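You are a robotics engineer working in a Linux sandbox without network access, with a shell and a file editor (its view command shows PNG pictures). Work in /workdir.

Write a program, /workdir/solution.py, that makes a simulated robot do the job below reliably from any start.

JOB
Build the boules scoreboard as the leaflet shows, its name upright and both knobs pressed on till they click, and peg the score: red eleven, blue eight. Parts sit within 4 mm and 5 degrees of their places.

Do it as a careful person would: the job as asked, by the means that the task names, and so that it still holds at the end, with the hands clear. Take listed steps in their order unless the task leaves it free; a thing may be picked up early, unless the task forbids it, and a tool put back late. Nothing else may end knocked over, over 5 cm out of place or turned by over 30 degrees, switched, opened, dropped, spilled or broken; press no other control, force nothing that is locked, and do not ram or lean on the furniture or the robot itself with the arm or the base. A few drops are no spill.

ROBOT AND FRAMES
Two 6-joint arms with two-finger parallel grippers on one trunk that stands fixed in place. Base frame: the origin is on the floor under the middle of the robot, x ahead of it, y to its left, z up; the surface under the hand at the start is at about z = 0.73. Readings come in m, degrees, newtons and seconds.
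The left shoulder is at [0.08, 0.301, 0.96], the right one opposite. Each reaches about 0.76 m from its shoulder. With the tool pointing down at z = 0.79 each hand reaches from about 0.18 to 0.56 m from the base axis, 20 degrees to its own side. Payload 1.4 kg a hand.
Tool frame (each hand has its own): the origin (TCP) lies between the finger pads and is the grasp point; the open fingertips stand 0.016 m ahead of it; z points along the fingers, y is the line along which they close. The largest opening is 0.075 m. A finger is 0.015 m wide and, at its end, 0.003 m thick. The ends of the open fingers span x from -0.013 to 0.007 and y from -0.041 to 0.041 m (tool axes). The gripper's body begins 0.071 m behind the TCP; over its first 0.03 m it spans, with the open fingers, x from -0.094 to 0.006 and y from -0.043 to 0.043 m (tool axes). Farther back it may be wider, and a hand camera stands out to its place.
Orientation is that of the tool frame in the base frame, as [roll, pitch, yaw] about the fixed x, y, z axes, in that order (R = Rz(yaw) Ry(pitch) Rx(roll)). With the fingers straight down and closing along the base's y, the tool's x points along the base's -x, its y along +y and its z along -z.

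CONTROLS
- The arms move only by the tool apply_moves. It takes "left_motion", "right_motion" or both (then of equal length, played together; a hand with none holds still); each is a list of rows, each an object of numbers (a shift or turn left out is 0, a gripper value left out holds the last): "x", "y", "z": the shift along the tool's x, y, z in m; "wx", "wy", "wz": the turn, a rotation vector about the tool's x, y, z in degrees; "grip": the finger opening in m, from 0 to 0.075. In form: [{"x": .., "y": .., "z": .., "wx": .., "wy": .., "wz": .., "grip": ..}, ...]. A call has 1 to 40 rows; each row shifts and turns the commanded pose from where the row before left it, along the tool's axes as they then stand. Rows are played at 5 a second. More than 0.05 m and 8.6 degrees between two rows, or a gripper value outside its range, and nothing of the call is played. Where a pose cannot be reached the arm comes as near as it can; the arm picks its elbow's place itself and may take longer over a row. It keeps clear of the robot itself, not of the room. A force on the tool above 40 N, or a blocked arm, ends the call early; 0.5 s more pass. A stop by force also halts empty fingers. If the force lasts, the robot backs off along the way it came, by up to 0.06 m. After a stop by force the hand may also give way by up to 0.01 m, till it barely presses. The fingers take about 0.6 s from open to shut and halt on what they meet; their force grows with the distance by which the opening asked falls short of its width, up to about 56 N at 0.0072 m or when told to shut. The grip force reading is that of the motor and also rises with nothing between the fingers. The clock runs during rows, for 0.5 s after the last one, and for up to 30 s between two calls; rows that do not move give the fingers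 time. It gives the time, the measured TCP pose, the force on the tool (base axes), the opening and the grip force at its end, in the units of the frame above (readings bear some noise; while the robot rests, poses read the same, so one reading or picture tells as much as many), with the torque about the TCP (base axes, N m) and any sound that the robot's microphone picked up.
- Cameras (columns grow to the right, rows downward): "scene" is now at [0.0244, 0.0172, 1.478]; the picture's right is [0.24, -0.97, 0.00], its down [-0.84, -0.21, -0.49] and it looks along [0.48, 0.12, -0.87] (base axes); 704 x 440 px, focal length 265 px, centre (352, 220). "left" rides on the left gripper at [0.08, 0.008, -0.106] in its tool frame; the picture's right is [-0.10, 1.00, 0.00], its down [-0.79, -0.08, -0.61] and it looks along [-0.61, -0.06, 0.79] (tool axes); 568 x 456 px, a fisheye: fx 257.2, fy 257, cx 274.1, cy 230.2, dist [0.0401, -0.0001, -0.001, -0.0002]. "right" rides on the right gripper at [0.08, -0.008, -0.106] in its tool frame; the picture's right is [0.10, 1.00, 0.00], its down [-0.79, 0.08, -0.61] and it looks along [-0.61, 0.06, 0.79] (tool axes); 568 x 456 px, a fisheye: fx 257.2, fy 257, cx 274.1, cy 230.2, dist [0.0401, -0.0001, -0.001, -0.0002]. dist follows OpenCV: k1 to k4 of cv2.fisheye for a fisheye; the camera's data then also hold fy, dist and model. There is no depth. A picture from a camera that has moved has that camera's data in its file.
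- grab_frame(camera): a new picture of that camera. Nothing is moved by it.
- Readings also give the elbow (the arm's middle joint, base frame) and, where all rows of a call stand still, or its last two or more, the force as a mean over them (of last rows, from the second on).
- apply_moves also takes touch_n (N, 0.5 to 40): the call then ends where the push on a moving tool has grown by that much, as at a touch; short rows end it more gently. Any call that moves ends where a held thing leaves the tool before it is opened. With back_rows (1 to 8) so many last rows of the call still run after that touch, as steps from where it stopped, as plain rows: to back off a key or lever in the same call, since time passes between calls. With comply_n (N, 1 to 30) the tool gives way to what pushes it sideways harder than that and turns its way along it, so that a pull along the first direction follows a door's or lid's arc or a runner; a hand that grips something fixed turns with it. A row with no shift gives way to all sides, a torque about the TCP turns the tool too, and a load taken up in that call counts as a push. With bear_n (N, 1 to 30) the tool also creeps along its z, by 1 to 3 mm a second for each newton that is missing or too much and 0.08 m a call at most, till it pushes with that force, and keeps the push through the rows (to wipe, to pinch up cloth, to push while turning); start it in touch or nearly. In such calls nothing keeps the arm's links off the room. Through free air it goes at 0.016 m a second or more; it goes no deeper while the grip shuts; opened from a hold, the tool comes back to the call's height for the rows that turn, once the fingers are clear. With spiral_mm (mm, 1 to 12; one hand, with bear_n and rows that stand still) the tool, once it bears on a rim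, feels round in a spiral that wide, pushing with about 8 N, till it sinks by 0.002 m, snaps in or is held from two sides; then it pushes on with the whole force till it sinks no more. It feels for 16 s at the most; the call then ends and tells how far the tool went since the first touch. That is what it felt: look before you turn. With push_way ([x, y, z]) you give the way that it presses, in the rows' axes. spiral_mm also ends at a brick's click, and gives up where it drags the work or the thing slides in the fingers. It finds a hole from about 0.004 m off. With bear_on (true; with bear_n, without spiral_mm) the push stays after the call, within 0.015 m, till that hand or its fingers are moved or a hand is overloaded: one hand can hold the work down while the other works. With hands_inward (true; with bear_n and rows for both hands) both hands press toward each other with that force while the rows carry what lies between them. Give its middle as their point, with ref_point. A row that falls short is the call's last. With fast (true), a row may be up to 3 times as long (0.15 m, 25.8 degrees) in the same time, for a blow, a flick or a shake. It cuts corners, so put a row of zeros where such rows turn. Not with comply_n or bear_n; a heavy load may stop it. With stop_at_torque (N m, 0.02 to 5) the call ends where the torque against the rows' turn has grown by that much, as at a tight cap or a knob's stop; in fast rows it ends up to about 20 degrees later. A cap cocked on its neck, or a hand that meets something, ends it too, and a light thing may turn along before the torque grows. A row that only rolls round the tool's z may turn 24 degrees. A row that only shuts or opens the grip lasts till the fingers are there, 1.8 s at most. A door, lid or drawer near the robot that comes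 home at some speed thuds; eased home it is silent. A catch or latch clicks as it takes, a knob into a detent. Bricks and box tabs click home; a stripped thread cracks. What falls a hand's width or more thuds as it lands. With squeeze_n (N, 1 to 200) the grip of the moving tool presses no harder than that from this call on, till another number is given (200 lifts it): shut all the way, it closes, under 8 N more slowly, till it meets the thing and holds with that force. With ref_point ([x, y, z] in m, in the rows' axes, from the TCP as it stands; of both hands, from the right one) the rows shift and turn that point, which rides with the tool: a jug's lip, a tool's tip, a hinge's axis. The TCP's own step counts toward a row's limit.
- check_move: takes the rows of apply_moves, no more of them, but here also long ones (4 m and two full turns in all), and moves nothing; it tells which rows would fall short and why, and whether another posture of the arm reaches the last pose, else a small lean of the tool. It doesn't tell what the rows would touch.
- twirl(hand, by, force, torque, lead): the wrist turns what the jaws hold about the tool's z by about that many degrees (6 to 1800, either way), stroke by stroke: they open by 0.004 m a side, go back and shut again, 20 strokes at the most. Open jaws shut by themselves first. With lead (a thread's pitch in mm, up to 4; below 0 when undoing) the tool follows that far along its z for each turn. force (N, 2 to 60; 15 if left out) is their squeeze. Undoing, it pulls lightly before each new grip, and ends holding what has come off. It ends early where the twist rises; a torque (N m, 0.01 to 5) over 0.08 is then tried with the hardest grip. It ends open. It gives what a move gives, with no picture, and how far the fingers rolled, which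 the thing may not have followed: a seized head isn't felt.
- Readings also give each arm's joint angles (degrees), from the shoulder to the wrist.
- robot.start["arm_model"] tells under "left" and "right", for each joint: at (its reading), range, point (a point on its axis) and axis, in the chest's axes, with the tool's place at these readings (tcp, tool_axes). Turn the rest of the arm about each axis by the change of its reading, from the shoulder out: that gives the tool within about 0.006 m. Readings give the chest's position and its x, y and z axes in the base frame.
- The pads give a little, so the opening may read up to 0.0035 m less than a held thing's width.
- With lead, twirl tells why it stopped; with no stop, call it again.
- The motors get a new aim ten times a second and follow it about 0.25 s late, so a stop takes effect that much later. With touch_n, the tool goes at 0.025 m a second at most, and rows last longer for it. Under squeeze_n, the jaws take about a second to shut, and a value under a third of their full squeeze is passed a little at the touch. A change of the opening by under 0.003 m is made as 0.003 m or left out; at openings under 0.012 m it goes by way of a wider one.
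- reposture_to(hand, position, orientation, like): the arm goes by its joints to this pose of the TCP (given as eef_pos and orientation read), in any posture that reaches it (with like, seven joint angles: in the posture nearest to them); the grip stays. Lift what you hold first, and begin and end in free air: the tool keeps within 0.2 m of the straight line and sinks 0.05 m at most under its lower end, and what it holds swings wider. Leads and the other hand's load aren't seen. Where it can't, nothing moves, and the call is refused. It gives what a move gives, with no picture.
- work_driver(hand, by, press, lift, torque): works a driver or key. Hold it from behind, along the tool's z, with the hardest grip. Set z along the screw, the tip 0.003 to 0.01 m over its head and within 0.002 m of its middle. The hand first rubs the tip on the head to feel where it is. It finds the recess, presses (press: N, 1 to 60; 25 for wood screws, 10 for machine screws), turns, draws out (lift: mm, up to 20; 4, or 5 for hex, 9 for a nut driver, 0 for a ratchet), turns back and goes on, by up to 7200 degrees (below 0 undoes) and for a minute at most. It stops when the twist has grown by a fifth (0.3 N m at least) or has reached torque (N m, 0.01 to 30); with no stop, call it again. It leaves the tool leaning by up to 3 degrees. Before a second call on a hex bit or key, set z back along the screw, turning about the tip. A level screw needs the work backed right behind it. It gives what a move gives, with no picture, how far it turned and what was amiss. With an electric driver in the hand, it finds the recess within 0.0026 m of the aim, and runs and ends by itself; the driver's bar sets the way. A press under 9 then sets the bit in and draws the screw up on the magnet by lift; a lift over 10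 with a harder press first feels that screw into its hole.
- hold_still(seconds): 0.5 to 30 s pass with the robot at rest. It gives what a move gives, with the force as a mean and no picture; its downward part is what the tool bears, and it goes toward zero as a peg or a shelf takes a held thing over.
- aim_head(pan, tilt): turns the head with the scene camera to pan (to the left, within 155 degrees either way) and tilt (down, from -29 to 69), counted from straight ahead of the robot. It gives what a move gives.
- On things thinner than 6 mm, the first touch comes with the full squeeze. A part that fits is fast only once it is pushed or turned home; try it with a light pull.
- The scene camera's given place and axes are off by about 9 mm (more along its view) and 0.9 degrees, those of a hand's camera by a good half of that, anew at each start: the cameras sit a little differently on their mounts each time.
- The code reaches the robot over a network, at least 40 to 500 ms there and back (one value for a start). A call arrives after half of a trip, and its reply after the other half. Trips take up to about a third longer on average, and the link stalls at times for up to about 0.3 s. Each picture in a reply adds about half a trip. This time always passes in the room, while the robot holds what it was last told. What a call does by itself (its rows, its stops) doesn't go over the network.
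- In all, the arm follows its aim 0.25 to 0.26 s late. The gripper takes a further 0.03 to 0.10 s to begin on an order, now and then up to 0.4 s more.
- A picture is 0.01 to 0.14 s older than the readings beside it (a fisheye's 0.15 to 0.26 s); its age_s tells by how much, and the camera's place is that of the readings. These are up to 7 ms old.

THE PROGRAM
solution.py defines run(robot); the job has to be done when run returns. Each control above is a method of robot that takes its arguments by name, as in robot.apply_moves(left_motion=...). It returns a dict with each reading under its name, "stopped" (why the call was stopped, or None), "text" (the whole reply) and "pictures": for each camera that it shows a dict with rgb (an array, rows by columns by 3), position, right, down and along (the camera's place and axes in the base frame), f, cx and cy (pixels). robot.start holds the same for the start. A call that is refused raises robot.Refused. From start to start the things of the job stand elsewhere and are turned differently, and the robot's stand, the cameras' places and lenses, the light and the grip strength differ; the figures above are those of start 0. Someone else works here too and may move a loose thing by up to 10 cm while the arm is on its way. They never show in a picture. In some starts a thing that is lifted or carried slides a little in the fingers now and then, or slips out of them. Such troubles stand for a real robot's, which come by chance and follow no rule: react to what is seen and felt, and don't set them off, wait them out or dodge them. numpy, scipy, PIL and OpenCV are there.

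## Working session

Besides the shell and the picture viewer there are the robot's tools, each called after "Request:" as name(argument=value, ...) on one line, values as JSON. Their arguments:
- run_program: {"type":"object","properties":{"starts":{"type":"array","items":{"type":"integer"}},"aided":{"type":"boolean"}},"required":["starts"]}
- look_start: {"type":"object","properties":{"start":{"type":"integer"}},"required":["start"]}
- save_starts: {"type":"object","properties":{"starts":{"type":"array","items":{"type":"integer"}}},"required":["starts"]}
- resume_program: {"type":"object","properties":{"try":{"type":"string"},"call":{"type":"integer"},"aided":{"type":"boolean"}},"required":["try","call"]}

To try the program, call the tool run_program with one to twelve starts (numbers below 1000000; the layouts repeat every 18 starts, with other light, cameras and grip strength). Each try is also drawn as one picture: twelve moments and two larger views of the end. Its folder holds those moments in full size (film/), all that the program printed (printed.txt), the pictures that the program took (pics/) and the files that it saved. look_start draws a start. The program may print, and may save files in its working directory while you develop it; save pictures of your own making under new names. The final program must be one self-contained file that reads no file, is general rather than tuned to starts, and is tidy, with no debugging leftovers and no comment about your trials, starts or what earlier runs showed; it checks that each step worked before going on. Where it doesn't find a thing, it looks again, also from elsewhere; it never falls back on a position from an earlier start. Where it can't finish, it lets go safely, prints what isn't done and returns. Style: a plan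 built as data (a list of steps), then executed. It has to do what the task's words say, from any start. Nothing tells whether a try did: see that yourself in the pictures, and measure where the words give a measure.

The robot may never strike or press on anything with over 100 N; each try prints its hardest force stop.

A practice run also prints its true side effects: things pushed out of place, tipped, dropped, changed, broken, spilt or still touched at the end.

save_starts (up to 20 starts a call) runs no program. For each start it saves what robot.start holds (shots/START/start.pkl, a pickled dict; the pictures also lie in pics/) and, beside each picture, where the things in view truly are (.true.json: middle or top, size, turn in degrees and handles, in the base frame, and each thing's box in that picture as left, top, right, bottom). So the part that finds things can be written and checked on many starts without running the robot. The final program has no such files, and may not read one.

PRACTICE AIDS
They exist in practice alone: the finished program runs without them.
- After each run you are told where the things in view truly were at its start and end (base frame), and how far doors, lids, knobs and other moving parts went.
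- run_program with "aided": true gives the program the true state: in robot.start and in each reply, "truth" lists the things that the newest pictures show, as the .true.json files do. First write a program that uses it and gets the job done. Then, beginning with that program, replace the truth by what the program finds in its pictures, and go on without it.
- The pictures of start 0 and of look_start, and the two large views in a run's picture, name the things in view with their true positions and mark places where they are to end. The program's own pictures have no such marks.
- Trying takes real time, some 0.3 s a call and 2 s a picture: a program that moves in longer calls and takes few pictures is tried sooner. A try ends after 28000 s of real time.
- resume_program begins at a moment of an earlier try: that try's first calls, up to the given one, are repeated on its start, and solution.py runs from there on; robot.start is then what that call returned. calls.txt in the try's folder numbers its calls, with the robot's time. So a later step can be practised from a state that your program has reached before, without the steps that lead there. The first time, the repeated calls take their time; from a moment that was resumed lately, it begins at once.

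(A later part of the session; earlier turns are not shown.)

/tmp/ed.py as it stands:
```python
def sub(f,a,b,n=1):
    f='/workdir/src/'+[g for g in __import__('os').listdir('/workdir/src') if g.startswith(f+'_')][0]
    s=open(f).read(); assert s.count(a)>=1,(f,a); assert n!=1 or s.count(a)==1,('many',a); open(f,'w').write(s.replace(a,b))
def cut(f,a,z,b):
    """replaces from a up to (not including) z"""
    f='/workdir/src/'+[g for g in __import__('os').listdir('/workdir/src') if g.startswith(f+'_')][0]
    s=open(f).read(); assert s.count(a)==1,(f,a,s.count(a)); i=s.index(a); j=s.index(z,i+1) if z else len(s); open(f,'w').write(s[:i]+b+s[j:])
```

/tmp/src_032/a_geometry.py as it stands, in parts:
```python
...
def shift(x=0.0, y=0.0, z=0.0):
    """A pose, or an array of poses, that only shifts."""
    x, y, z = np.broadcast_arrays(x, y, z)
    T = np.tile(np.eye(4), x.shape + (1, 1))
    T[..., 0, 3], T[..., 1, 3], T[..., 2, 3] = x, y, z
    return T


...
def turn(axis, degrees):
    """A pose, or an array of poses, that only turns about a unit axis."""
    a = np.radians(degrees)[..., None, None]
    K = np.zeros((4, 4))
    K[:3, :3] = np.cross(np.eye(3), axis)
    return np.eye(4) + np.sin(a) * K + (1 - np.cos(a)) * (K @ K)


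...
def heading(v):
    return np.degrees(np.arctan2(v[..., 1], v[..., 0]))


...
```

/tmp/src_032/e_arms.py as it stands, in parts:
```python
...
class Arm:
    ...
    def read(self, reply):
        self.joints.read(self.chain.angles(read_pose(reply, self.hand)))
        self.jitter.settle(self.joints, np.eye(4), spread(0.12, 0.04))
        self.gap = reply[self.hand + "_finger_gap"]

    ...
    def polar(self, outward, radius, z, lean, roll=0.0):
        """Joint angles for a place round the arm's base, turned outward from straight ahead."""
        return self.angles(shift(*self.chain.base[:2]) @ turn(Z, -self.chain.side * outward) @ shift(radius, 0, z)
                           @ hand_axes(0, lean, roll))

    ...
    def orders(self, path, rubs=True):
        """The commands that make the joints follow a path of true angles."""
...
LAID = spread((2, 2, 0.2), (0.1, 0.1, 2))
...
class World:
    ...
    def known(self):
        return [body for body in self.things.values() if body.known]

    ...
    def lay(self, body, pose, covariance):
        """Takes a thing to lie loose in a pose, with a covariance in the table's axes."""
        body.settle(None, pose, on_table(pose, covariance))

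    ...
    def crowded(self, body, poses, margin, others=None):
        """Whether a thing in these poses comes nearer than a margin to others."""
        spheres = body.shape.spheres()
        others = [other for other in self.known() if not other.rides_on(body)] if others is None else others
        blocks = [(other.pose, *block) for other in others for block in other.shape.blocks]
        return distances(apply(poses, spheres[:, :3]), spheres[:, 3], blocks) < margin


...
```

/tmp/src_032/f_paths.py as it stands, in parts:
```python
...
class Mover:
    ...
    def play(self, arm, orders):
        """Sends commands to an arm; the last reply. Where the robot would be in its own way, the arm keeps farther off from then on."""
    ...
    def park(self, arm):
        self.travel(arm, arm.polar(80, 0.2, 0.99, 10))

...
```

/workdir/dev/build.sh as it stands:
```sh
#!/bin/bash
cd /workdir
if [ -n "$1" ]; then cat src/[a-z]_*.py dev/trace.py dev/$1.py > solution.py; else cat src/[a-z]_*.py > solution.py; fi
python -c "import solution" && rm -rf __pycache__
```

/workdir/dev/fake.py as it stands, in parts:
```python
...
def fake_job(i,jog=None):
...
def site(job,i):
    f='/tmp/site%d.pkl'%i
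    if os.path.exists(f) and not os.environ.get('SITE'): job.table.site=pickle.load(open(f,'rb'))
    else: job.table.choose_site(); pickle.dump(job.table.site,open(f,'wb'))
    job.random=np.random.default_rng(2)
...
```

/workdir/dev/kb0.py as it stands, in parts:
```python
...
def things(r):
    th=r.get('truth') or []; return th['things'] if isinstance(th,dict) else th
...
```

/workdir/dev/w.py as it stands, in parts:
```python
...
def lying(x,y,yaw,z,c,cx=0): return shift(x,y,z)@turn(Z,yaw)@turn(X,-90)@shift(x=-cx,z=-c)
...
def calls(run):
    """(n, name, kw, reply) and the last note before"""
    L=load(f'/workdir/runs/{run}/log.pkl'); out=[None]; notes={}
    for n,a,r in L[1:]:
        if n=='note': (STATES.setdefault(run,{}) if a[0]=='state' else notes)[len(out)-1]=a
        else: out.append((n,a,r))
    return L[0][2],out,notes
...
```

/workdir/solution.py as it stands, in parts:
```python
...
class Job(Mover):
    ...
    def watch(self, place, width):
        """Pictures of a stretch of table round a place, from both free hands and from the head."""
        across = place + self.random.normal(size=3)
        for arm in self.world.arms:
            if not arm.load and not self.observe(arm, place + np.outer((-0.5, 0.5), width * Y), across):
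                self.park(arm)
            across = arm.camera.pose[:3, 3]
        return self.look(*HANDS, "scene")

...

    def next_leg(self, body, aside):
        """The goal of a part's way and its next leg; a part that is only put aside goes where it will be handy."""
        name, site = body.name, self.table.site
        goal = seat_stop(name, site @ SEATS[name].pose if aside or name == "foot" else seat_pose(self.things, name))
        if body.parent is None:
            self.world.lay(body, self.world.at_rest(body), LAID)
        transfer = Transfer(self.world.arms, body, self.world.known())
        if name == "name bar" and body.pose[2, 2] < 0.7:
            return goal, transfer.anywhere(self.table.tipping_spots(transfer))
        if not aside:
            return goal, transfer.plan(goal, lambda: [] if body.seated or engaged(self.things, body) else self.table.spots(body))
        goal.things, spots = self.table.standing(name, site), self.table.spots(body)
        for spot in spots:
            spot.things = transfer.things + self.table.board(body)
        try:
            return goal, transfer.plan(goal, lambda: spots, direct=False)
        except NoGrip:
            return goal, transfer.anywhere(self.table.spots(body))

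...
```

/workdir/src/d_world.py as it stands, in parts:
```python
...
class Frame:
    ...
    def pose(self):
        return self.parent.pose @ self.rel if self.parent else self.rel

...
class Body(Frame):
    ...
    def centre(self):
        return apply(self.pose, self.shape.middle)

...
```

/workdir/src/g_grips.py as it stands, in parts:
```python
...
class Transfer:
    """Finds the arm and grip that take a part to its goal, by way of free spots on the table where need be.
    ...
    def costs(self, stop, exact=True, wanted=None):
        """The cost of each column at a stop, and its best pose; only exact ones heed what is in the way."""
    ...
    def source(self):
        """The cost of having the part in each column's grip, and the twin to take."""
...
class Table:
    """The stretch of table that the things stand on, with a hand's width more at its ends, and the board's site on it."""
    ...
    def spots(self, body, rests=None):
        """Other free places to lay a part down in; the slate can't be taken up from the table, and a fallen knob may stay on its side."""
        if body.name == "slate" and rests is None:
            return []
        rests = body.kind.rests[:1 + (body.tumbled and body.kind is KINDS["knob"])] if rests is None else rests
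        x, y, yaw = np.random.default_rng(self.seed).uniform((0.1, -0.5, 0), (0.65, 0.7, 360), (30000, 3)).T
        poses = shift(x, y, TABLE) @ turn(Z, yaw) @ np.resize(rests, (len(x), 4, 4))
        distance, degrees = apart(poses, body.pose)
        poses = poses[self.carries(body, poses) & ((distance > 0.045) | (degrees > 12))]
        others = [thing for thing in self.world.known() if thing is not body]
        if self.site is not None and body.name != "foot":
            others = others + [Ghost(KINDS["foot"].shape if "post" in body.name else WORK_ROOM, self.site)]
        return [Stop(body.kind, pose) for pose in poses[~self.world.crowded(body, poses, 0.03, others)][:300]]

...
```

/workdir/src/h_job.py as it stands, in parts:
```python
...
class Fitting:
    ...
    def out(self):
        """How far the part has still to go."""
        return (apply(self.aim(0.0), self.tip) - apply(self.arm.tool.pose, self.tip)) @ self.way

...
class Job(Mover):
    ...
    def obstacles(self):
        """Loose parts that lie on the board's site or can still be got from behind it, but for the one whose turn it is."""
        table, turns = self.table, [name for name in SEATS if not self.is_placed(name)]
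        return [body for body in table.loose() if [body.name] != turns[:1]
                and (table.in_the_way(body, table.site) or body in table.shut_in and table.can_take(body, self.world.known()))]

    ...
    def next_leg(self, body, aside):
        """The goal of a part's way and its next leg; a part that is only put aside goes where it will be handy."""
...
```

```bash
cd /workdir; diff -r /tmp/src_032 src; cat dev/fake.py
```

```text
diff -r /tmp/src_032/b_shapes.py src/b_shapes.py
268c268,270
<                      + pinches(37, [(-1, 0, 16)], unit(X + Z), Y, span(30, 15), [(0, 4)], lambda p, t: 4),
---
>                      + pinches(37, [(-1, 0, 16)], unit(X + Z), Y, span(30, 15), [(0, 4)], lambda p, t: 4)
>                      + [grip for aslant in turn(Y, [-22, 22])[:, :3, :3]
>                         for grip in pinches(30, [(0, 0, 19)], aslant @ X, aslant @ -Z, [52], [(0, 10)], lambda p, t: 6)],
diff -r /tmp/src_032/d_world.py src/d_world.py
123a124
>         self.awkward = False     # whether no grip was found for it where it lies
diff -r /tmp/src_032/g_grips.py src/g_grips.py
53a54
>         self.eased = False       # whether the hand may go closer to things and to its limits than usual
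107c108
<         reserve, ease = (-2.0, 0.002) if eased else (self.reserve, 0.0)
---
>         reserve, ease = (-2.0, 0.002) if eased or stop.eased else (self.reserve, 0.0)
136a138,140
>         if body.awkward and np.isinf(costs + self.fixed).all():
>             stop.eased = True
>             costs, twins = self.costs(stop)
diff -r /tmp/src_032/h_job.py src/h_job.py
244c244
<         arm.load, arm.burden, arm.grip = body, body.kind.weight, held
---
>         arm.load, arm.burden, arm.grip, body.awkward = body, body.kind.weight, held, False
536a537
>             body.awkward = True
"""A kinematic stand-in: perfect arms, no pictures. Tests the planning."""
from w import *
import traceback
class FakeRobot:
    class Refused(Exception): pass
    def __init__(s,start):
        s.start=start; s.cmd={h:read_pose(start,h) for h in HANDS}; s.gap={h:OPEN for h in HANDS}; s.width=0; s.t=0
    def reply(s):
        r={'stopped':None,'text':'','clock':s.t}
        for h in HANDS:
            r[h+'_eef_pos']=s.cmd[h][:3,3]; r[h+'_orientation']=Rotation.from_matrix(s.cmd[h][:3,:3]).as_euler('xyz',degrees=True); r[h+'_finger_gap']=s.gap[h]; r[h+'_gripper_force']=0; r[h+'_force']=np.zeros(3)
        return r
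    def apply_moves(s,**k):
        for h in HANDS:
            for row in k.get(h+'_motion',[]):
                v=[row.get(n,0) for n in ('x','y','z','wx','wy','wz')]
                assert norm(v[:3])<=0.05 and norm(v[3:])<=8.6, v
                s.cmd[h]=s.cmd[h]@twist(np.r_[v[:3],np.radians(v[3:])]); s.t+=0.2
                if 'grip' in row: s.gap[h]=row['grip'] or s.width
        s.t+=0.5
        return s.reply()
    def check_move(s,**k): return {'text':''}
    def hold_still(s,seconds): s.t+=seconds; return s.reply()
def fake_job(i,jog=None):
    w=ideal(i); r=FakeRobot(w.robot.start); w.robot=r; Arm.FRICTION=np.full(6,1e-6); Arm.strain=lambda *a:np.zeros(6)
    job=Job(w); job.log=[]
    for a in w.arms: a.read(r.reply())
    if not w.things['leaflet'].known: w.things['leaflet'].rel=shift(0.7,0.25,.73)@turn(Z,-90)@shift(y=-.096); w.things['leaflet'].known=True
    def look(*c,**k):
        r.t+=1; job.looks+=len(c)
        for b in w.known(): b.fits=[Fit(0,0,0,1,100,0)]
        return []
    job.looks=0; job.look=look
    take=job.take
    def take2(body,leg): r.width=leg.grip.width; job.log.append(body.name[0]+body.name.split()[-1][:2]+':'+leg.arm.hand[0]); return take(body,leg)
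    job.take=take2
    def enter(f): job.glide(f.arm,f.aim(f.short)); return True
    def recognise(b,v):
        for m in w.family(b): m.known=True
        job.log.append('FOUND'); return True
    job.recognise=recognise; job.enter=enter; job.press=lambda f:(setattr(w,'clicks',w.clicks+1),job.log.append('%.0fN'%f.arm.strength(f.arm.q)))
    return job
def site(job,i):
    f='/tmp/site%d.pkl'%i
    if os.path.exists(f) and not os.environ.get('SITE'): job.table.site=pickle.load(open(f,'rb'))
    else: job.table.choose_site(); pickle.dump(job.table.site,open(f,'wb'))
    job.random=np.random.default_rng(2)
_route=Space.route
def route(s,a,b,r):
    try: return _route(s,a,b,r)
    except NoWay:
        E=np.array([a,b]); print('noway',s.arm.hand,E.round(),s.arm.pose(E)[:,:3,3],'gaps',s.gaps(E),'free',s.freedom(E),flush=True); globals().update(NW=(s,a,b)); raise
Space.route=route
def go(i):
    job=fake_job(i); w=job.world; t0=time.time(); out=''
    try:
        for a in w.arms:
            job.play(a,a.orders(np.linspace(a.q,a.polar(-a.chain.side*heading(a.tool.pose[:3,3]-a.chain.base),0.2,0.99,10),20))); job.park(a)
        job.surveyed=True; job.table=Table(w); site(job,i); S=job.table.site; out+='(%.2f %.2f) %.0f %.0fs '%(*S[:2,3],heading(S[:3,0]),time.time()-t0)
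        if os.environ.get('JOG'):
            n=np.random.default_rng(int(os.environ['JOG'])+i).normal(size=3); job.table.site=S@shift(*n[:2]*0.005)@turn(Z,n[2]*2)
        left=execute(job,PLAN); job.stand_down()
        if left: out+=' FAIL '+left[0].words
    except Trouble as e: out+=' FAIL %r in %s '%(e,[f.name for f in traceback.extract_tb(e.__traceback__)][1:])
    return '%d: %s n=%d %s | robot %.0fs pics %d cpu %.0fs'%(i,out,len(job.log),' '.join(job.log),w.robot.t,job.looks,time.time()-t0)
if __name__=='__main__':
    from multiprocessing import Pool
    for o in Pool(2).imap(go,[int(a) for a in sys.argv[1:]] or range(18)): print(o,flush=True)
```

```bash
cd /workdir; ls runs/032_start320 runs/032_start320/film; ls runs | grep -E "_start" | awk -F_start '{ if ($2 % 18 == 14) print }'; sed -n 30,70p dev/w.py; ls runs/*.png 2>/dev/null | tail -3
```

```text
runs/032_start320:
calls.txt
film
film.png
pics
printed.txt
solution.py

runs/032_start320/film:
00_0s.png
01_51s.png
02_138s.png
03_208s.png
04_301s.png
05_443s.png
06_702s.png
07_923s.png
08_1138s.png
09_1337s.png
10_1653s.png
11_1900s.png
017_start50
021_start86
023_start140
024_start140
027_start158
028_start176
030_start194
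032_start320
        b.known=True
    return w,P,T
def replay(i,hook):
    w,P,T=truth_world(i)
    for cam,p,r in P:
        for a in w.arms: a.read(r)
        v=View(w,w.cameras[cam],p); w.track(v,[v]); hook(w,cam,v)
    return w
def rect(v,T,xr,yr,res,step=0.02):
    xs=np.arange(xr[0],xr[1],res); ys=np.arange(yr[1],yr[0],-res)
    G=np.stack(list(np.meshgrid(xs,ys))+[np.zeros((len(ys),len(xs)))],-1)
    im=Image.fromarray(cv2.remap(v.picture.rgb,v.pixels(apply(T,G.reshape(-1,3))).reshape(len(ys),-1,2).astype(np.float32),None,cv2.INTER_CUBIC).clip(0,255).astype(np.uint8)); d=ImageDraw.Draw(im)
    for x in np.arange(np.ceil(xr[0]/step),xr[1]/step)*step:
        u=(x-xr[0])/res; d.text((u+1,0),'%d'%round(x*1000),fill=(255,0,255))
        for y in np.arange(np.ceil(yr[0]/step),yr[1]/step)*step:
            t=(yr[1]-y)/res; d.line([u-2,t,u+2,t],fill=(0,255,0)); d.line([u,t-2,u,t+2],fill=(0,255,0))
    for y in np.arange(np.ceil(yr[0]/step),yr[1]/step)*step: d.text((0,(yr[1]-y)/res-5),'%d'%round(y*1000),fill=(255,0,255))
    return im
def ideal(i):
    w,P,T=truth_world(i)
    for arm in w.arms: arm.joints.values[:]=0; arm.tool.rel=np.eye(4); arm.joints.correct(0)
    for n in IN_HOLDER: w.things[n].known=True
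    return w
STATES={}
def calls(run):
    """(n, name, kw, reply) and the last note before"""
    L=load(f'/workdir/runs/{run}/log.pkl'); out=[None]; notes={}
    for n,a,r in L[1:]:
        if n=='note': (STATES.setdefault(run,{}) if a[0]=='state' else notes)[len(out)-1]=a
        else: out.append((n,a,r))
    return L[0][2],out,notes
def joint_log(run,hand):
    st,C,_=calls(run); ch=Chain(st,hand); cmd=read_pose(st,hand); out={}
    for k,c in enumerate(C):
        if c is None or c[0] not in('apply_moves','hold_still') or 'refused' in c[2]: continue
        rows=c[1].get(hand+'_motion',[]); path=[]
        for row in rows:
            v=[row.get(n,0) for n in ('x','y','z','wx','wy','wz')]; cmd=cmd@twist(np.r_[v[:3],np.radians(v[3:])]); path.append(ch.angles(cmd))
        if c[2]['stopped'] and rows: cmd=read_pose(c[2],hand)
        out[k]=dict(order=ch.angles(cmd),q=ch.angles(read_pose(c[2],hand)),rows=len(rows),path=path,t=c[2]['clock'],F=np.r_[c[2][hand+'_force'],c[2][hand+'_moment']],ja=c[2][hand+'_joint angles'])
    return ch,out
```

```bash
cd /workdir; for r in 017_start50 021_start86 023_start140 024_start140 027_start158 028_start176 030_start194; do echo == $r; cut -c1-120 runs/$r/printed.txt | sort | uniq -c | head -8; done; python - <<'E'
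from PIL import Image
import glob
fs=sorted(glob.glob('/workdir/runs/032_start320/film/*'))
ims=[Image.open(fs[k]).convert('RGB') for k in (0,4,5,6)]
print(ims[0].size)
w,h=ims[0].size; s=640/w
M=Image.new('RGB',(1280,int(h*s)*2))
for k,im in enumerate(ims): M.paste(im.resize((640,int(h*s))),(640*(k%2),int(h*s)*(k//2)))
M.save('/tmp/m320.png')
E
```

```text
== 017_start50
      1 The board is built and the score is pegged.
== 021_start86
      1 Not done: stand the blue post on the right; slide the slate between the posts; put the name bar on, upright; press the l
      1 stand the blue post on the right: stopped in row 6 (left hand): the held thing left the tool; the commanded pose is now 
      7 stand the blue post on the right: too many regrasps
      1 while letting go: the blue post slipped out
== 023_start140
      1 The board is built and the score is pegged.
      1 lay the jack on its ring: the jack isn't home
      1 make room for the board: no grip moves the red post
      2 peg blue 8: the second peg isn't home
== 024_start140
== 027_start158
      1 The board is built and the score is pegged.
      1 lay the foot ready: stopped in row 5 (left hand): the held thing left the tool; the commanded pose is now the measured o
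      1 lay the foot ready: the foot slipped out
      2 stand the red post on the left: no grip takes the red post to its place
== 028_start176
      1 The board is built and the score is pegged.
      2 make room for the board: no grip moves the blue post
      1 peg red 11: the first peg isn't home
== 030_start194
      1 The board is built and the score is pegged.
      1 peg blue 8: the second peg isn't home
      1 stand the blue post on the right: stopped in row 4 (left hand): the held thing left the tool; the commanded pose is now 
      1 stand the blue post on the right: the blue post slipped out
      1 stand the red post on the left: the red post isn't where it was
(640, 400)
```

View /tmp/m320.png

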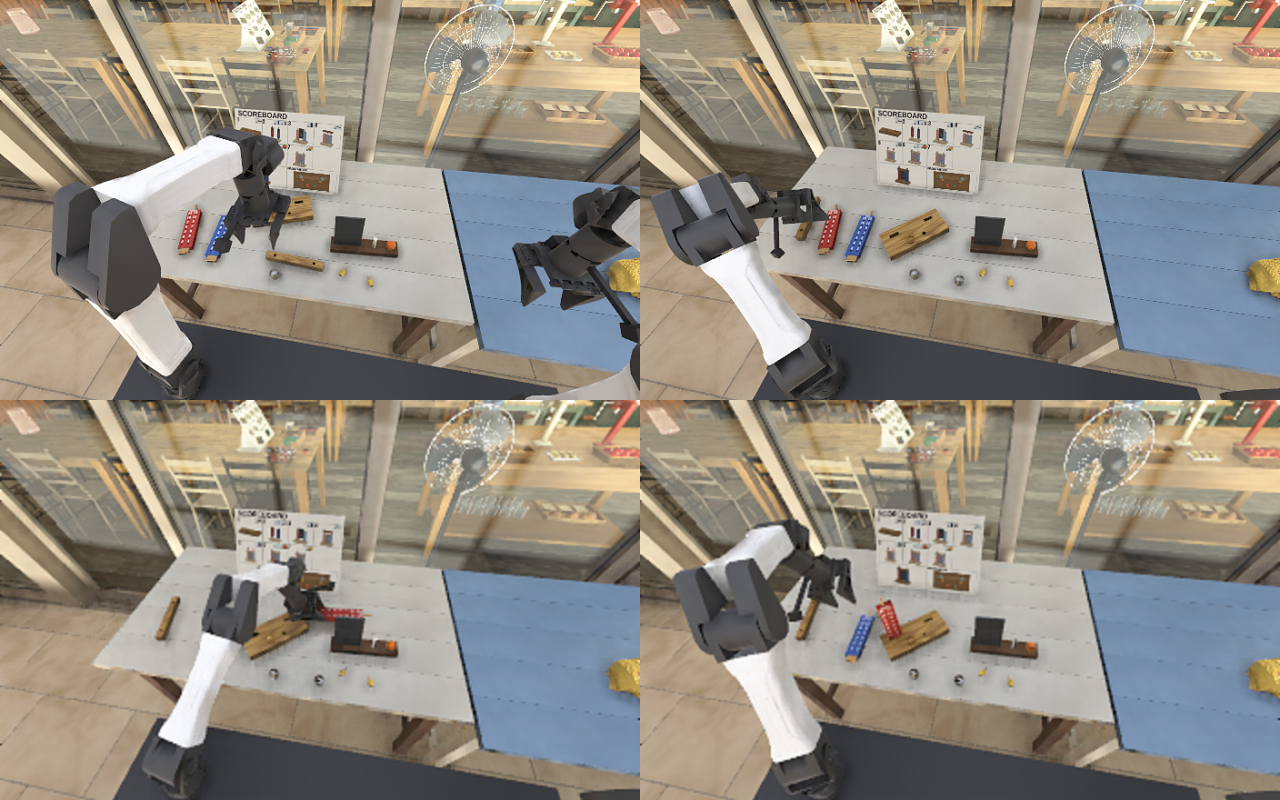

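```bash
cd /workdir/dev; cat > l14.py <<'E'
from fake import *
i=14
job=fake_job(i); w=job.world
for a in w.arms:
    job.play(a,a.orders(np.linspace(a.q,a.polar(-a.chain.side*heading(a.tool.pose[:3,3]-a.chain.base),0.2,0.99,10),20))); job.park(a)
job.surveyed=True; job.table=Table(w); site(job,i); S=job.table.site
print('site',S[:2,3],heading(S[:3,0]),'obstacles',[b.name for b in job.obstacles()])
for n,b in w.things.items(): print(n,b.centre.round(3),round(heading(b.pose[:3,0])))
for name in ('blue post','red post'):
    b=w.things[name]; tr=Transfer(w.arms,b,w.known()); st,_=tr.source()
    print(name,'source cols',np.isfinite(st).sum(),'min',st.min())
    for seed in range(6):
        job.table.seed=seed; t=time.time(); sp=job.table.spots(b)
        rough=np.array([(st+tr.costs(s,False,np.isfinite(st))[0]).min() for s in sp])
        ex=np.array([(st+tr.costs(s,True,np.isfinite(st))[0]).min() for s,r in zip(sp,rough) if np.isfinite(r)])
        print('  seed',seed,'spots',len(sp),'rough ok',np.isfinite(rough).sum(),'exact ok',np.isfinite(ex).sum(),'%.1fs'%(time.time()-t))
E
timeout 500 python -u l14.py
```

```text
site [0.52 0.4 ] -29.999999999999996 obstacles ['blue post']
foot [0.609 0.259 0.743] -72
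red post [0.485 0.566 0.739] -74
blue post [0.475 0.448 0.739] -86
holder [ 0.5   -0.05   0.741] -87
name bar [0.414 0.167 0.742] -94
slate [0.497 0.005 0.816] -87
leaflet [0.751 0.176 0.774] -90
jack [ 0.505 -0.136  0.767] -87
chalk [ 0.502 -0.082  0.766] -87
first knob [0.36  0.22  0.749] 156
second knob [0.489 0.261 0.749] -169
first peg [0.399 0.011 0.737] -118
second peg [ 0.38  -0.077  0.737] -70
blue post source cols 50 min 0.5553677028584546
  seed 0 spots 180 rough ok 1 exact ok 1 1.1s
  seed 1 spots 189 rough ok 0 exact ok 0 1.1s
  seed 2 spots 167 rough ok 0 exact ok 0 1.0s
  seed 3 spots 166 rough ok 0 exact ok 0 1.0s
  seed 4 spots 193 rough ok 0 exact ok 0 1.1s
  seed 5 spots 182 rough ok 1 exact ok 1 1.1s
red post source cols 29 min 0.6090021339635501
  seed 0 spots 300 rough ok 52 exact ok 52 2.3s
  seed 1 spots 300 rough ok 45 exact ok 45 2.4s
  seed 2 spots 300 rough ok 48 exact ok 48 2.2s
  seed 3 spots 300 rough ok 52 exact ok 52 2.3s
  seed 4 spots 300 rough ok 67 exact ok 67 2.5s
  seed 5 spots 300 rough ok 60 exact ok 60 2.4s
```

```bash
cd /workdir; cat > /tmp/e2.py <<'E'
exec(open('/tmp/ed.py').read())
sub('h',"arm.load, arm.burden, arm.grip, body.awkward = body, body.kind.weight, held, False","arm.load, arm.burden, arm.grip = body, body.kind.weight, held")
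sub('d',"# whether no grip was found for it where it lies","# whether no grip was once found for it, so that tighter ones are tried too")
sub('g',"""        x, y, yaw = np.random.default_rng(self.seed).uniform((0.1, -0.5, 0), (0.65, 0.7, 360), (30000, 3)).T
""","""        margin, count = (0.018, 900) if body.awkward else (0.03, 300)
        x, y, yaw = np.random.default_rng(self.seed).uniform((0.1, -0.5, 0), (0.65, 0.7, 360), (100 * count, 3)).T
""")
sub('g',"poses[~self.world.crowded(body, poses, 0.03, others)][:300]]","poses[~self.world.crowded(body, poses, margin, others)][:count]]")
E
python /tmp/e2.py; grep -n -A12 "def crowded" src/e_arms.py; grep -n -A14 "^def distances" src/a_geometry.py; grep -n "^320" dev/ends/032.txt | cut -c1-400; cd dev; sed -i 's/    for seed in range(6):/    b.awkward=True\n    for seed in range(6):/' l14.py; /usr/bin/time -v timeout 500 python -u l14.py 2>&1 | grep -E "seed|source|Maximum res"
```

```text
390:    def crowded(self, body, poses, margin, others=None):
391-        """Whether a thing in these poses comes nearer than a margin to others."""
392-        spheres = body.shape.spheres()
393-        others = [other for other in self.known() if not other.rides_on(body)] if others is None else others
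394-        blocks = [(other.pose, *block) for other in others for block in other.shape.blocks]
395-        return distances(apply(poses, spheres[:, :3]), spheres[:, 3], blocks) < margin
396-
397-
398-def distances(centres, radii, blocks):
399-    """For each set of spheres, the least gap to any of the blocks (pose, low, high), up to 5 cm."""
400-    points, sizes = centres.reshape(-1, 3), np.broadcast_to(radii, centres.shape[:-1]).ravel()
401-    gaps = np.full(len(points), 0.05)
402-    for T, low, high in blocks:
5:320: scoreboard foot middle [0.503, 0.257, 0.745], turned -50.0 degrees; red score post middle [0.48, 0.319, 0.846], turned -50.0 degrees; score peg middle [0.547, 0.223, 0.856], turned -54.0 degrees; blue score post middle [0.559, 0.224, 0.846], turned -50.0 degrees; score peg middle [0.477, 0.307, 0.877], turned -54.0 degrees; slate middle [0.52, 0.272, 0.836], turned -51.0 degrees; chalk stic
```

```bash
cd /workdir/dev; cat >> l14.py <<'E'
import resource; print('maxrss MB',resource.getrusage(0).ru_maxrss/1e3)
E
timeout 550 python -u l14.py 2>&1 | grep -E "seed|source|maxrss|Error|error"; grep "^320" ends/032.txt | tr ';' '\n' | grep -E "holder|leaflet"
```

```text
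blue post source cols 50 min 0.5553677028584546
  seed 0 spots 900 rough ok 74 exact ok 74 5.4s
  seed 1 spots 900 rough ok 57 exact ok 57 5.1s
  seed 2 spots 900 rough ok 66 exact ok 66 5.2s
  seed 3 spots 900 rough ok 84 exact ok 84 5.3s
  seed 4 spots 900 rough ok 83 exact ok 83 5.4s
  seed 5 spots 900 rough ok 65 exact ok 65 4.9s
red post source cols 29 min 0.6090021339635501
  seed 0 spots 900 rough ok 174 exact ok 174 7.4s
  seed 1 spots 900 rough ok 166 exact ok 166 7.0s
  seed 2 spots 900 rough ok 171 exact ok 170 7.3s
  seed 3 spots 900 rough ok 175 exact ok 175 7.4s
  seed 4 spots 900 rough ok 193 exact ok 192 8.0s
  seed 5 spots 900 rough ok 168 exact ok 168 7.3s
maxrss MB 326.504
```

```bash
cd /workdir/dev; cat > l14b.py <<'E'
from fake import *
from multiprocessing import Pool
def case(arg):
    where,awk=arg
    job=fake_job(14); w=job.world
    for a in w.arms:
        job.play(a,a.orders(np.linspace(a.q,a.polar(-a.chain.side*heading(a.tool.pose[:3,3]-a.chain.base),0.2,0.99,10),20))); job.park(a)
    job.surveyed=True; job.table=Table(w); T=w.things
    job.table.site=shift(.503,.257,.73)@turn(Z,-50); w.lay(T['foot'],job.table.site,LAID)
    w.lay(T['name bar'],shift(.47,.66,.73)@turn(Z,0),LAID); w.lay(T['second knob'],shift(.36,.08,.73),LAID)
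    b=T['red post']
    if where: w.lay(b,lying(*where,.739,.0885,.003),LAID)
    b.awkward=awk; out=[]; t=time.time()
    src=np.isfinite(Transfer(w.arms,b,w.known()).source()[0]).sum()
    for seed in range(4):
        job.table.seed=seed
        try: g,l=job.next_leg(b,False); out.append('goal' if l.stop is g else '(%.2f %.2f %.0f)'%(*l.stop.poses[l.choice][:2,3],heading(l.stop.poses[l.choice][:3,0])))
        except NoGrip: out.append('NO')
    return '%s awk %d src %d: %s %.0fs'%(where,awk,src,' '.join(out),time.time()-t)
for o in Pool(2).imap(case,[(p,a) for p in (None,(.62,.05,180),(.61,.06,170),(.63,.04,190)) for a in (False,True)]): print(o,flush=True)
E
timeout 560 python -u l14b.py
```

```text
None awk 0 src 29: NO NO NO NO 9s
None awk 1 src 29: (0.34 0.16 -105) (0.35 0.16 -104) (0.40 0.60 -121) (0.35 0.14 -101) 26s
(0.62, 0.05, 180) awk 0 src 0: NO NO NO NO 8s
(0.62, 0.05, 180) awk 1 src 0: NO NO NO NO 23s
(0.61, 0.06, 170) awk 0 src 0: NO NO NO NO 8s
(0.61, 0.06, 170) awk 1 src 2: NO NO NO NO 21s
(0.63, 0.04, 190) awk 0 src 0: NO NO NO NO 7s
(0.63, 0.04, 190) awk 1 src 1: (0.56 0.39 -150) (0.39 0.58 -109) (0.40 0.60 -121) (0.41 0.60 -115) 24s
```

```bash
cd /workdir; cat > /tmp/e3.py <<'E'
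exec(open('/tmp/ed.py').read())
sub('h',"""            body.awkward = True
            for arm in self.world.arms:""","""            for arm in self.world.arms:""")
sub('h','''    def next_leg(self, body, aside):
        """The goal of a part's way and its next leg; a part that is only put aside goes where it will be handy."""
''','''    def next_leg(self, body, aside):
        """The goal of a part's way and its next leg, with tighter spots and grips where the usual ones give none."""
        if not body.awkward:
            try:
                return self.plan_leg(body, aside)
            except NoGrip:
                body.awkward = True
        return self.plan_leg(body, aside)

    def plan_leg(self, body, aside):
        """A part that is only put aside goes where it will be handy."""
''')
E
python /tmp/e3.py; dev/build.sh; diff /tmp/final_032.py solution.py; cd dev; (for j in 1 2 3; do JOG=$j python -u fake.py 14 11; done > /tmp/fk14.txt 2>&1 &) ; sleep 540; cat /tmp/fk14.txt
```

```text
490c490,492
<                      + pinches(37, [(-1, 0, 16)], unit(X + Z), Y, span(30, 15), [(0, 4)], lambda p, t: 4),
---
>                      + pinches(37, [(-1, 0, 16)], unit(X + Z), Y, span(30, 15), [(0, 4)], lambda p, t: 4)
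>                      + [grip for aslant in turn(Y, [-22, 22])[:, :3, :3]
>                         for grip in pinches(30, [(0, 0, 19)], aslant @ X, aslant @ -Z, [52], [(0, 10)], lambda p, t: 6)],
788a791
>         self.awkward = False     # whether no grip was once found for it, so that tighter ones are tried too
1658a1662
>         self.eased = False       # whether the hand may go closer to things and to its limits than usual
1712c1716
<         reserve, ease = (-2.0, 0.002) if eased else (self.reserve, 0.0)
---
>         reserve, ease = (-2.0, 0.002) if eased or stop.eased else (self.reserve, 0.0)
1741a1746,1748
>         if body.awkward and np.isinf(costs + self.fixed).all():
>             stop.eased = True
>             costs, twins = self.costs(stop)
1850c1857,1858
<         x, y, yaw = np.random.default_rng(self.seed).uniform((0.1, -0.5, 0), (0.65, 0.7, 360), (30000, 3)).T
---
>         margin, count = (0.018, 900) if body.awkward else (0.03, 300)
>         x, y, yaw = np.random.default_rng(self.seed).uniform((0.1, -0.5, 0), (0.65, 0.7, 360), (100 * count, 3)).T
1857c1865
<         return [Stop(body.kind, pose) for pose in poses[~self.world.crowded(body, poses, 0.03, others)][:300]]
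---
>         return [Stop(body.kind, pose) for pose in poses[~self.world.crowded(body, poses, margin, others)][:count]]
2387c2395,2404
<         """The goal of a part's way and its next leg; a part that is only put aside goes where it will be handy."""
---
>         """The goal of a part's way and its next leg, with tighter spots and grips where the usual ones give none."""
>         if not body.awkward:
>             try:
>                 return self.plan_leg(body, aside)
>             except NoGrip:
>                 body.awkward = True
>         return self.plan_leg(body, aside)
> 
>     def plan_leg(self, body, aside):
>         """A part that is only put aside goes where it will be handy."""
14: (0.52 0.40) -30 0s  n=16 bpo:l ffo:l rpo:l rpo:l bpo:l bpo:l ssl:l nba:l fkn:l 35N skn:l 28N cch:l jja:l fpe:l spe:l | robot 870s pics 119 cpu 69s
11: (0.46 0.07) -140 0s  n=16 nba:r fpe:l ffo:l rpo:l bpo:l ssl:r nba:r fkn:r fkn:l 29N skn:l 35N cch:r jja:r fpe:l spe:r | robot 899s pics 119 cpu 68s
14: (0.52 0.40) -30 0s  n=16 bpo:l ffo:l rpo:l rpo:l bpo:l bpo:l ssl:l nba:l fkn:l 35N skn:l 26N cch:l jja:l fpe:l spe:l | robot 862s pics 119 cpu 63s
11: (0.46 0.07) -140 0s  n=16 nba:r fpe:l ffo:l rpo:l bpo:l ssl:r nba:r fkn:r fkn:l 29N skn:l 35N cch:r jja:r fpe:l spe:r | robot 901s pics 119 cpu 76s
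14: (0.52 0.40) -30 0s  n=16 bpo:l ffo:l rpo:l rpo:l bpo:l bpo:l ssl:l nba:l fkn:l 35N skn:l 26N cch:l jja:l fpe:l spe:l | robot 864s pics 119 cpu 65s
11: (0.46 0.07) -140 0s  n=16 nba:r fpe:l ffo:l rpo:l bpo:l ssl:r nba:r fkn:r fkn:l 30N skn:l 35N cch:r jja:r fpe:l spe:l | robot 908s pics 119 cpu 71s
```

```bash
cd /workdir; cp solution.py /tmp/cand_033.py; dev/build.sh x1; wc -l solution.py
```

```text
2711 solution.py
```

Request:
run_program(starts=[335,320], aided=true)

```text
start 335: the program ran to its end; ended at 2156 s after 1068 calls; force stops 1, the hardest at 40 N; side effects: none; picture: runs/033_start335/film.png
truly, at the start (base frame, m): scoreboard foot middle [0.537, 0.209, 0.745], turned -111.0 degrees; red score post middle [0.44, 0.488, 0.739], turned -99.0 degrees; score peg middle [0.357, 0.066, 0.737], turned -121.0 degrees; blue score post middle [0.444, 0.389, 0.739], turned -84.0 degrees; score peg middle [0.387, -0.111, 0.737], turned -61.0 degrees; slate middle [0.557, -0.043, 0.816], turned -101.0 degrees; chalk stick middle [0.539, -0.128, 0.766], turned -101.0 degrees; jack ball middle [0.528, -0.181, 0.767], turned -101.0 degrees; name bar middle [0.408, 0.067, 0.742], turned 91.0 degrees; ball knob middle [0.691, 0.012, 0.747], turned -165.0 degrees; ball knob middle [0.386, 0.216, 0.747], turned 154.0 degrees
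truly, at the end (base frame, m): scoreboard foot middle [0.451, 0.067, 0.745], turned -130.0 degrees; red score post middle [0.508, 0.1, 0.846], turned -130.0 degrees; score peg middle [0.425, 0.018, 0.856], turned -128.0 degrees; blue score post middle [0.428, 0.005, 0.846], turned -130.0 degrees; score peg middle [0.495, 0.101, 0.876], turned -126.0 degrees; slate middle [0.469, 0.053, 0.836], turned -130.0 degrees; chalk stick middle [0.415, 0.064, 0.767], turned -129.0 degrees; jack ball middle [0.447, 0.103, 0.771], turned 45.0 degrees; name bar middle [0.468, 0.052, 0.933], turned 50.0 degrees; ball knob middle [0.426, 0.003, 0.962], turned -168.0 degrees; ball knob middle [0.51, 0.102, 0.962], turned 172.0 degrees
make room for the board: stopped in row 6 (left hand): the force on the tool passed its limit at 40 N (the readings are from after the stop); the commanded pose is now the measured one
press the right knob on till it clicks: no grip takes the second knob to its place
peg red 11: the first peg isn't home
The board is built and the score is pegged.

start 320: the program ran to its end; ended at 1862 s after 1056 calls; force stops 0; side effects: none; picture: runs/033_start320/film.png
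truly, at the start (base frame, m): scoreboard foot middle [0.609, 0.259, 0.745], turned -72.0 degrees; red score post middle [0.491, 0.568, 0.739], turned -74.0 degrees; score peg middle [0.405, 0.008, 0.737], turned -118.0 degrees; blue score post middle [0.481, 0.448, 0.739], turned -86.0 degrees; score peg middle [0.386, -0.075, 0.737], turned -70.0 degrees; slate middle [0.497, 0.005, 0.816], turned -87.0 degrees; chalk stick middle [0.501, -0.082, 0.766], turned -87.0 degrees; jack ball middle [0.504, -0.135, 0.767], turned -87.0 degrees; name bar middle [0.414, 0.167, 0.742], turned -94.0 degrees; ball knob middle [0.36, 0.22, 0.747], turned 156.0 degrees; ball knob middle [0.489, 0.261, 0.747], turned -169.0 degrees; slate holder middle [0.5, -0.05, 0.743], turned -87.0 degrees
truly, at the end (base frame, m): scoreboard foot middle [0.501, 0.257, 0.745], turned -51.0 degrees; red score post middle [0.479, 0.319, 0.846], turned -51.0 degrees; score peg middle [0.544, 0.223, 0.856], turned -55.0 degrees; blue score post middle [0.557, 0.224, 0.846], turned -51.0 degrees; score peg middle [0.474, 0.307, 0.876], turned -62.0 degrees; slate middle [0.518, 0.271, 0.836], turned -51.0 degrees; chalk stick middle [0.497, 0.221, 0.767], turned -50.0 degrees; jack ball middle [0.465, 0.26, 0.771], turned -78.0 degrees; name bar middle [0.518, 0.272, 0.933], turned -51.0 degrees; ball knob middle [0.477, 0.322, 0.962], turned 177.0 degrees; ball knob middle [0.559, 0.221, 0.962], turned -164.0 degrees
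The board is built and the score is pegged.
```

```bash
cd /workdir; cp /tmp/final_032.py solution.py; ls runs/033_start335; grep -n "passed its limit" runs/033_start335/trace.txt | cut -c1-200 | head -3; n=$(grep -n "passed its limit" runs/033_start335/trace.txt | head -1 | cut -d: -f1); sed -n "$((n-32)),$((n+14))p" runs/033_start335/trace.txt | cut -c1-220
```

```text
calls.txt
film
film.png
log.pkl
pics
printed.txt
solution.py
trace.txt
55:  89  226  312        REPLY stopped in row 6 (left hand): the force on the tool passed its limit at 40 N (the readings are from after the stop); the commanded pose is now the measured one ['stopped
56:  89  226  312        ! play Trouble('stopped in row 6 (left hand): the force on the tool passed its limit at 40 N (the readings are from after the stop); the commanded pose is now the measured one
57:  89  226  312       ! settle Trouble('stopped in row 6 (left hand): the force on the tool passed its limit at 40 N (the readings are from after the stop); the commanded pose is now the measured on
  31   61  135  clear_site
  31   61  135   place name bar aside=True
  31   61  135    bring name bar True
  31   61  136     take name bar right grip [-16.   0.  16.] z[ 0.17  0.   -0.98]
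  34  100  156      fingers 40.0 -> 40.0 force 0
  38  107  163      look right foot 84 hold 94 nbar 76 leaf 66 fkno 83 speg 73
  40  112  166      settle 2 miss [-0.1 -2.2 -1.7] deg 0.33 trim [ 0.1 -0.  -0.2 -0.  -0.   0.2]
  42  114  168      look right foot 87 hold 93 nbar 79 leaf 66 fkno 75 speg 75
  44  119  171      settle 2 miss [-0.7 -0.2 -1.7] deg 0.29 trim [ 0.1 -0.1 -0.3  0.1  0.   0. ]
  46  121  172      glide miss [0.4 1.4 1.2] deg 0.2 
  48  122  173      glide miss [1.9 3.  1. ] deg 0.8 
  50  123  174      glide miss [1.4 0.8 0.2] deg 0.4 
  52  125  175      glide miss [2.1 0.7 0.9] deg 0.2 
  53  126  176      fingers 0.0 -> 23.4 force 56
  55  128  178      glide miss [-0.2  0.3 -1.6] deg 0.2 
  57  129  181      look right foot 86 hold 93 nbar 77 leaf 67 speg 65 
  57  129  183     put right 
  63  146  204      look right foot 71 rpos 48 bpos 66 hold 95 nbar 81 slat 88 leaf 76 jack 74 chal 92 fkno 89 
  65  152  210      settle 2 miss [-1.5  0.6 -1.3] deg 0.58 trim [-0.  -0.3  0.3 -0.4  0.2 -0.1]
  67  153  213      glide miss [ 1.1 -0.2 -0.5] deg 0.3 
  69  155  215      relax 
  69  155  215      release right
  70  156  216       fingers 39.4 -> 39.4 force 0
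  72  159  217       glide miss [-0.6 -0.3 -3.5] deg 0.1 
  74  160  220      look right foot 69 rpos 47 bpos 66 hold 93 nbar 82 slat 96 leaf 79 jack 82 chal 91 fkno 86 fpeg 75
  74  160  220   place second knob aside=True
  74  160  220    bring second knob True
  74  160  271     take second knob left grip [ 2. -8. 25.] z[-0.23  0.79 -0.57]
  77  201  292      fingers 46.0 -> 46.0 force 0
  83  215  304      look left hold 72 nbar 79 slat 92 leaf 75 jack 47 chal 67 skno 95
  85  222  308      settle 2 miss [-0.7 -0.3 -2. ] deg 0.45 trim [-0.  -0.2  0.3 -0.3 -0.1 -0.1]
  87  223  310      look left hold 69 nbar 92 slat 91 leaf 77 jack 57 chal 67 skno 93
  89  226  312        REPLY stopped in row 6 (left hand): the force on the tool passed its limit at 40 N (the readings are from after the stop); the commanded pose is now the measured one ['stopped in row 6 (left hand): 
  89  226  312        ! play Trouble('stopped in row 6 (left hand): the force on the tool passed its limit at 40 N (the readings are from after the stop); the commanded pose is now the measured one')
  89  226  312       ! settle Trouble('stopped in row 6 (left hand): the force on the tool passed its limit at 40 N (the readings are from after the stop); the commanded pose is now the measured one')
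  89  226  312      ! take Trouble('stopped in row 6 (left hand): the force on the tool passed its limit at 40 N (the readings are from after the stop); the commanded pose is now the measured one')
  89  226  312     ! bring Trouble('stopped in row 6 (left hand): the force on the tool passed its limit at 40 N (the readings are from after the stop); the commanded pose is now the measured one')
  89  226  312    ! place Trouble('stopped in row 6 (left hand): the force on the tool passed its limit at 40 N (the readings are from after the stop); the commanded pose is now the measured one')
  89  226  312   ! clear_site Trouble('stopped in row 6 (left hand): the force on the tool passed its limit at 40 N (the readings are from after the stop); the commanded pose is now the measured one')
  89  226  312  clear_site
  89  226  312   place second peg aside=True
  89  226  312    bring second peg True
  89  226  319     take second peg right grip [  0.   9. -15.] z[ 0.   -0.98  0.17]
  94  248  333      fingers 30.0 -> 30.4 force 0
 100  263  343      look right foot 85 bpos 85! fkno 85 fpeg 78 speg 74
 104  272  347      settle 4 miss [-0.6  0.1 -0.4] deg 0.21 trim [-0.3  0.2 -1.3  0.8 -0.3  0.2]
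 106  273  349      look right foot 76 bpos 87 fkno 82 speg 76
```

```bash
cd /workdir; grep -n "second knob" runs/033_start335/trace.txt | cut -c1-170; cd dev; cat > q335.py <<'E'
from w import *
st,C,N=calls('033_start335')
for k in (83,85,87,89):
    n,a,r=C[k]
    if 'left_force' in r: print(k,n,np.round(r['left_eef_pos'],4),r['left_orientation'],'F',r['left_force'],'M',r['left_moment'],'J',r['left_joint angles'])
print(C[89][2]['text'][:600])
n,a,r=C[87]; p=r['pictures']['left']; im=cv2.imdecode(p['rgb'],1); Image.fromarray(im[::-1,::-1]).resize((852,684)).save('/tmp/p87.png')
for t in r.get('truth',{}).get('things',[]) if isinstance(r.get('truth'),dict) else r.get('truth',[]):
    if 'knob' in t['name']: print(t['name'],t['centre'])
E
python q335.py
```

```text
10:  10   18   18   search second knob True [692.42  27.15]
14:  17   37   36   lose second knob tumbled=False
17:  17   37   38   search second knob False 
19:  24   51   50   lose second knob tumbled=False
20:  24   51   50   search second knob True [692.14  25.46]
48:  74  160  220   place second knob aside=True
49:  74  160  220    bring second knob True
50:  74  160  271     take second knob left grip [ 2. -8. 25.] z[-0.23  0.79 -0.57]
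284: 521  998 1080  place second knob
285: 521  998 1080   bring second knob False
286: 521  998 1098    take second knob right grip [-2. -8. 25.] z[ 0.23  0.79 -0.57]
298: 551 1072 1231    ! bring NoGrip('no grip takes the second knob to its place')
309: 568 1130 1354   lose second knob tumbled=False
310: 568 1130 1354   ! place NoGrip('no grip takes the second knob to its place')
315: 578 1155 1384   search second knob True [ 531.19 -250.57]
316: 578 1155 1384  place second knob
317: 578 1155 1384   bring second knob False
318: 578 1155 1394    take second knob right grip [ 0. -2. 18.] z[0. 1. 0.]
337: 615 1257 1488    take second knob right grip [ 0. -2. 20.] z[ 0.    0.72 -0.69]
356: 650 1335 1565    take second knob right grip [ 0. -2. 21.] z[ 0.    0.34 -0.94]
366: 670 1366 1587    insert second knob short 0 strength 35
368: 679 1389 1609     look left,right foot 63/80 bpos 91/79 hold 94 nbar 83/62 leaf 81 chal 76 fkno 82 skno 86/98 fpeg 76 speg 76 second knob off [-0.79 -4.66 29.91] rot
370: 686 1400 1621     look left,right foot 63/82 bpos 89/82 hold 94 nbar 87/59 leaf 80 chal 82 fkno 81 skno 88/98 fpeg 83 speg 89 second knob off [-0.31  1.92 18.41] rot
373: 692 1413 1634     enter second knob short 0 strength 34
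376: 696 1421 1651     press second knob short 0 strength 34
388: 713 1436 1687     verify second knob
85 apply_moves [0.6668 0.0278 0.7749] [143.5, 45.8, 90.6] F [0.6, 0.0, -0.1] M [-0.02, 0.0, -0.03] J [22.3, 67.8, 0.0, 63.4, -5.3, 72.6, -42.3]
89 apply_moves [0.6692 0.0242 0.7611] [144.2, 45.6, 91.4] F [3.7, -0.5, 0.0] M [0.01, -0.01, 0.01] J [22.6, 70.8, 0.0, 60.4, -4.8, 73.0, -41.9]
clock: 225.8
left_eef_pos: [0.6692, 0.0242, 0.7611]
left_orientation: [144.2, 45.6, 91.4]
left_force: [3.7, -0.5, 0.0]
left_moment: [0.01, -0.01, 0.01]
left_finger_gap: 0.046
left_gripper_force: 0.1
left_joint angles: [22.6, 70.8, 0.0, 60.4, -4.8, 73.0, -41.9]
left_elbow: [0.3088, 0.197, 1.047]
right_eef_pos: [0.0781, -0.5142, 0.9884]
right_orientation: [-178.8, 11.1, 98.9]
right_force: [0.1, 0.2, -0.1]
right_moment: [0.03, 0.03, 0.0]
right_finger_gap: 0.0394
right_gripper_force: 0.1
right_joint angles: [-84.1, -13.2, 0.0, 113.4, 68.7, 90.7, -2.9]
right_elbow: [0.056, -0.26, 1.2171]
left joint
ball knob [0.691, 0.012, 0.747]
ball knob [0.386, 0.216, 0.747]
```

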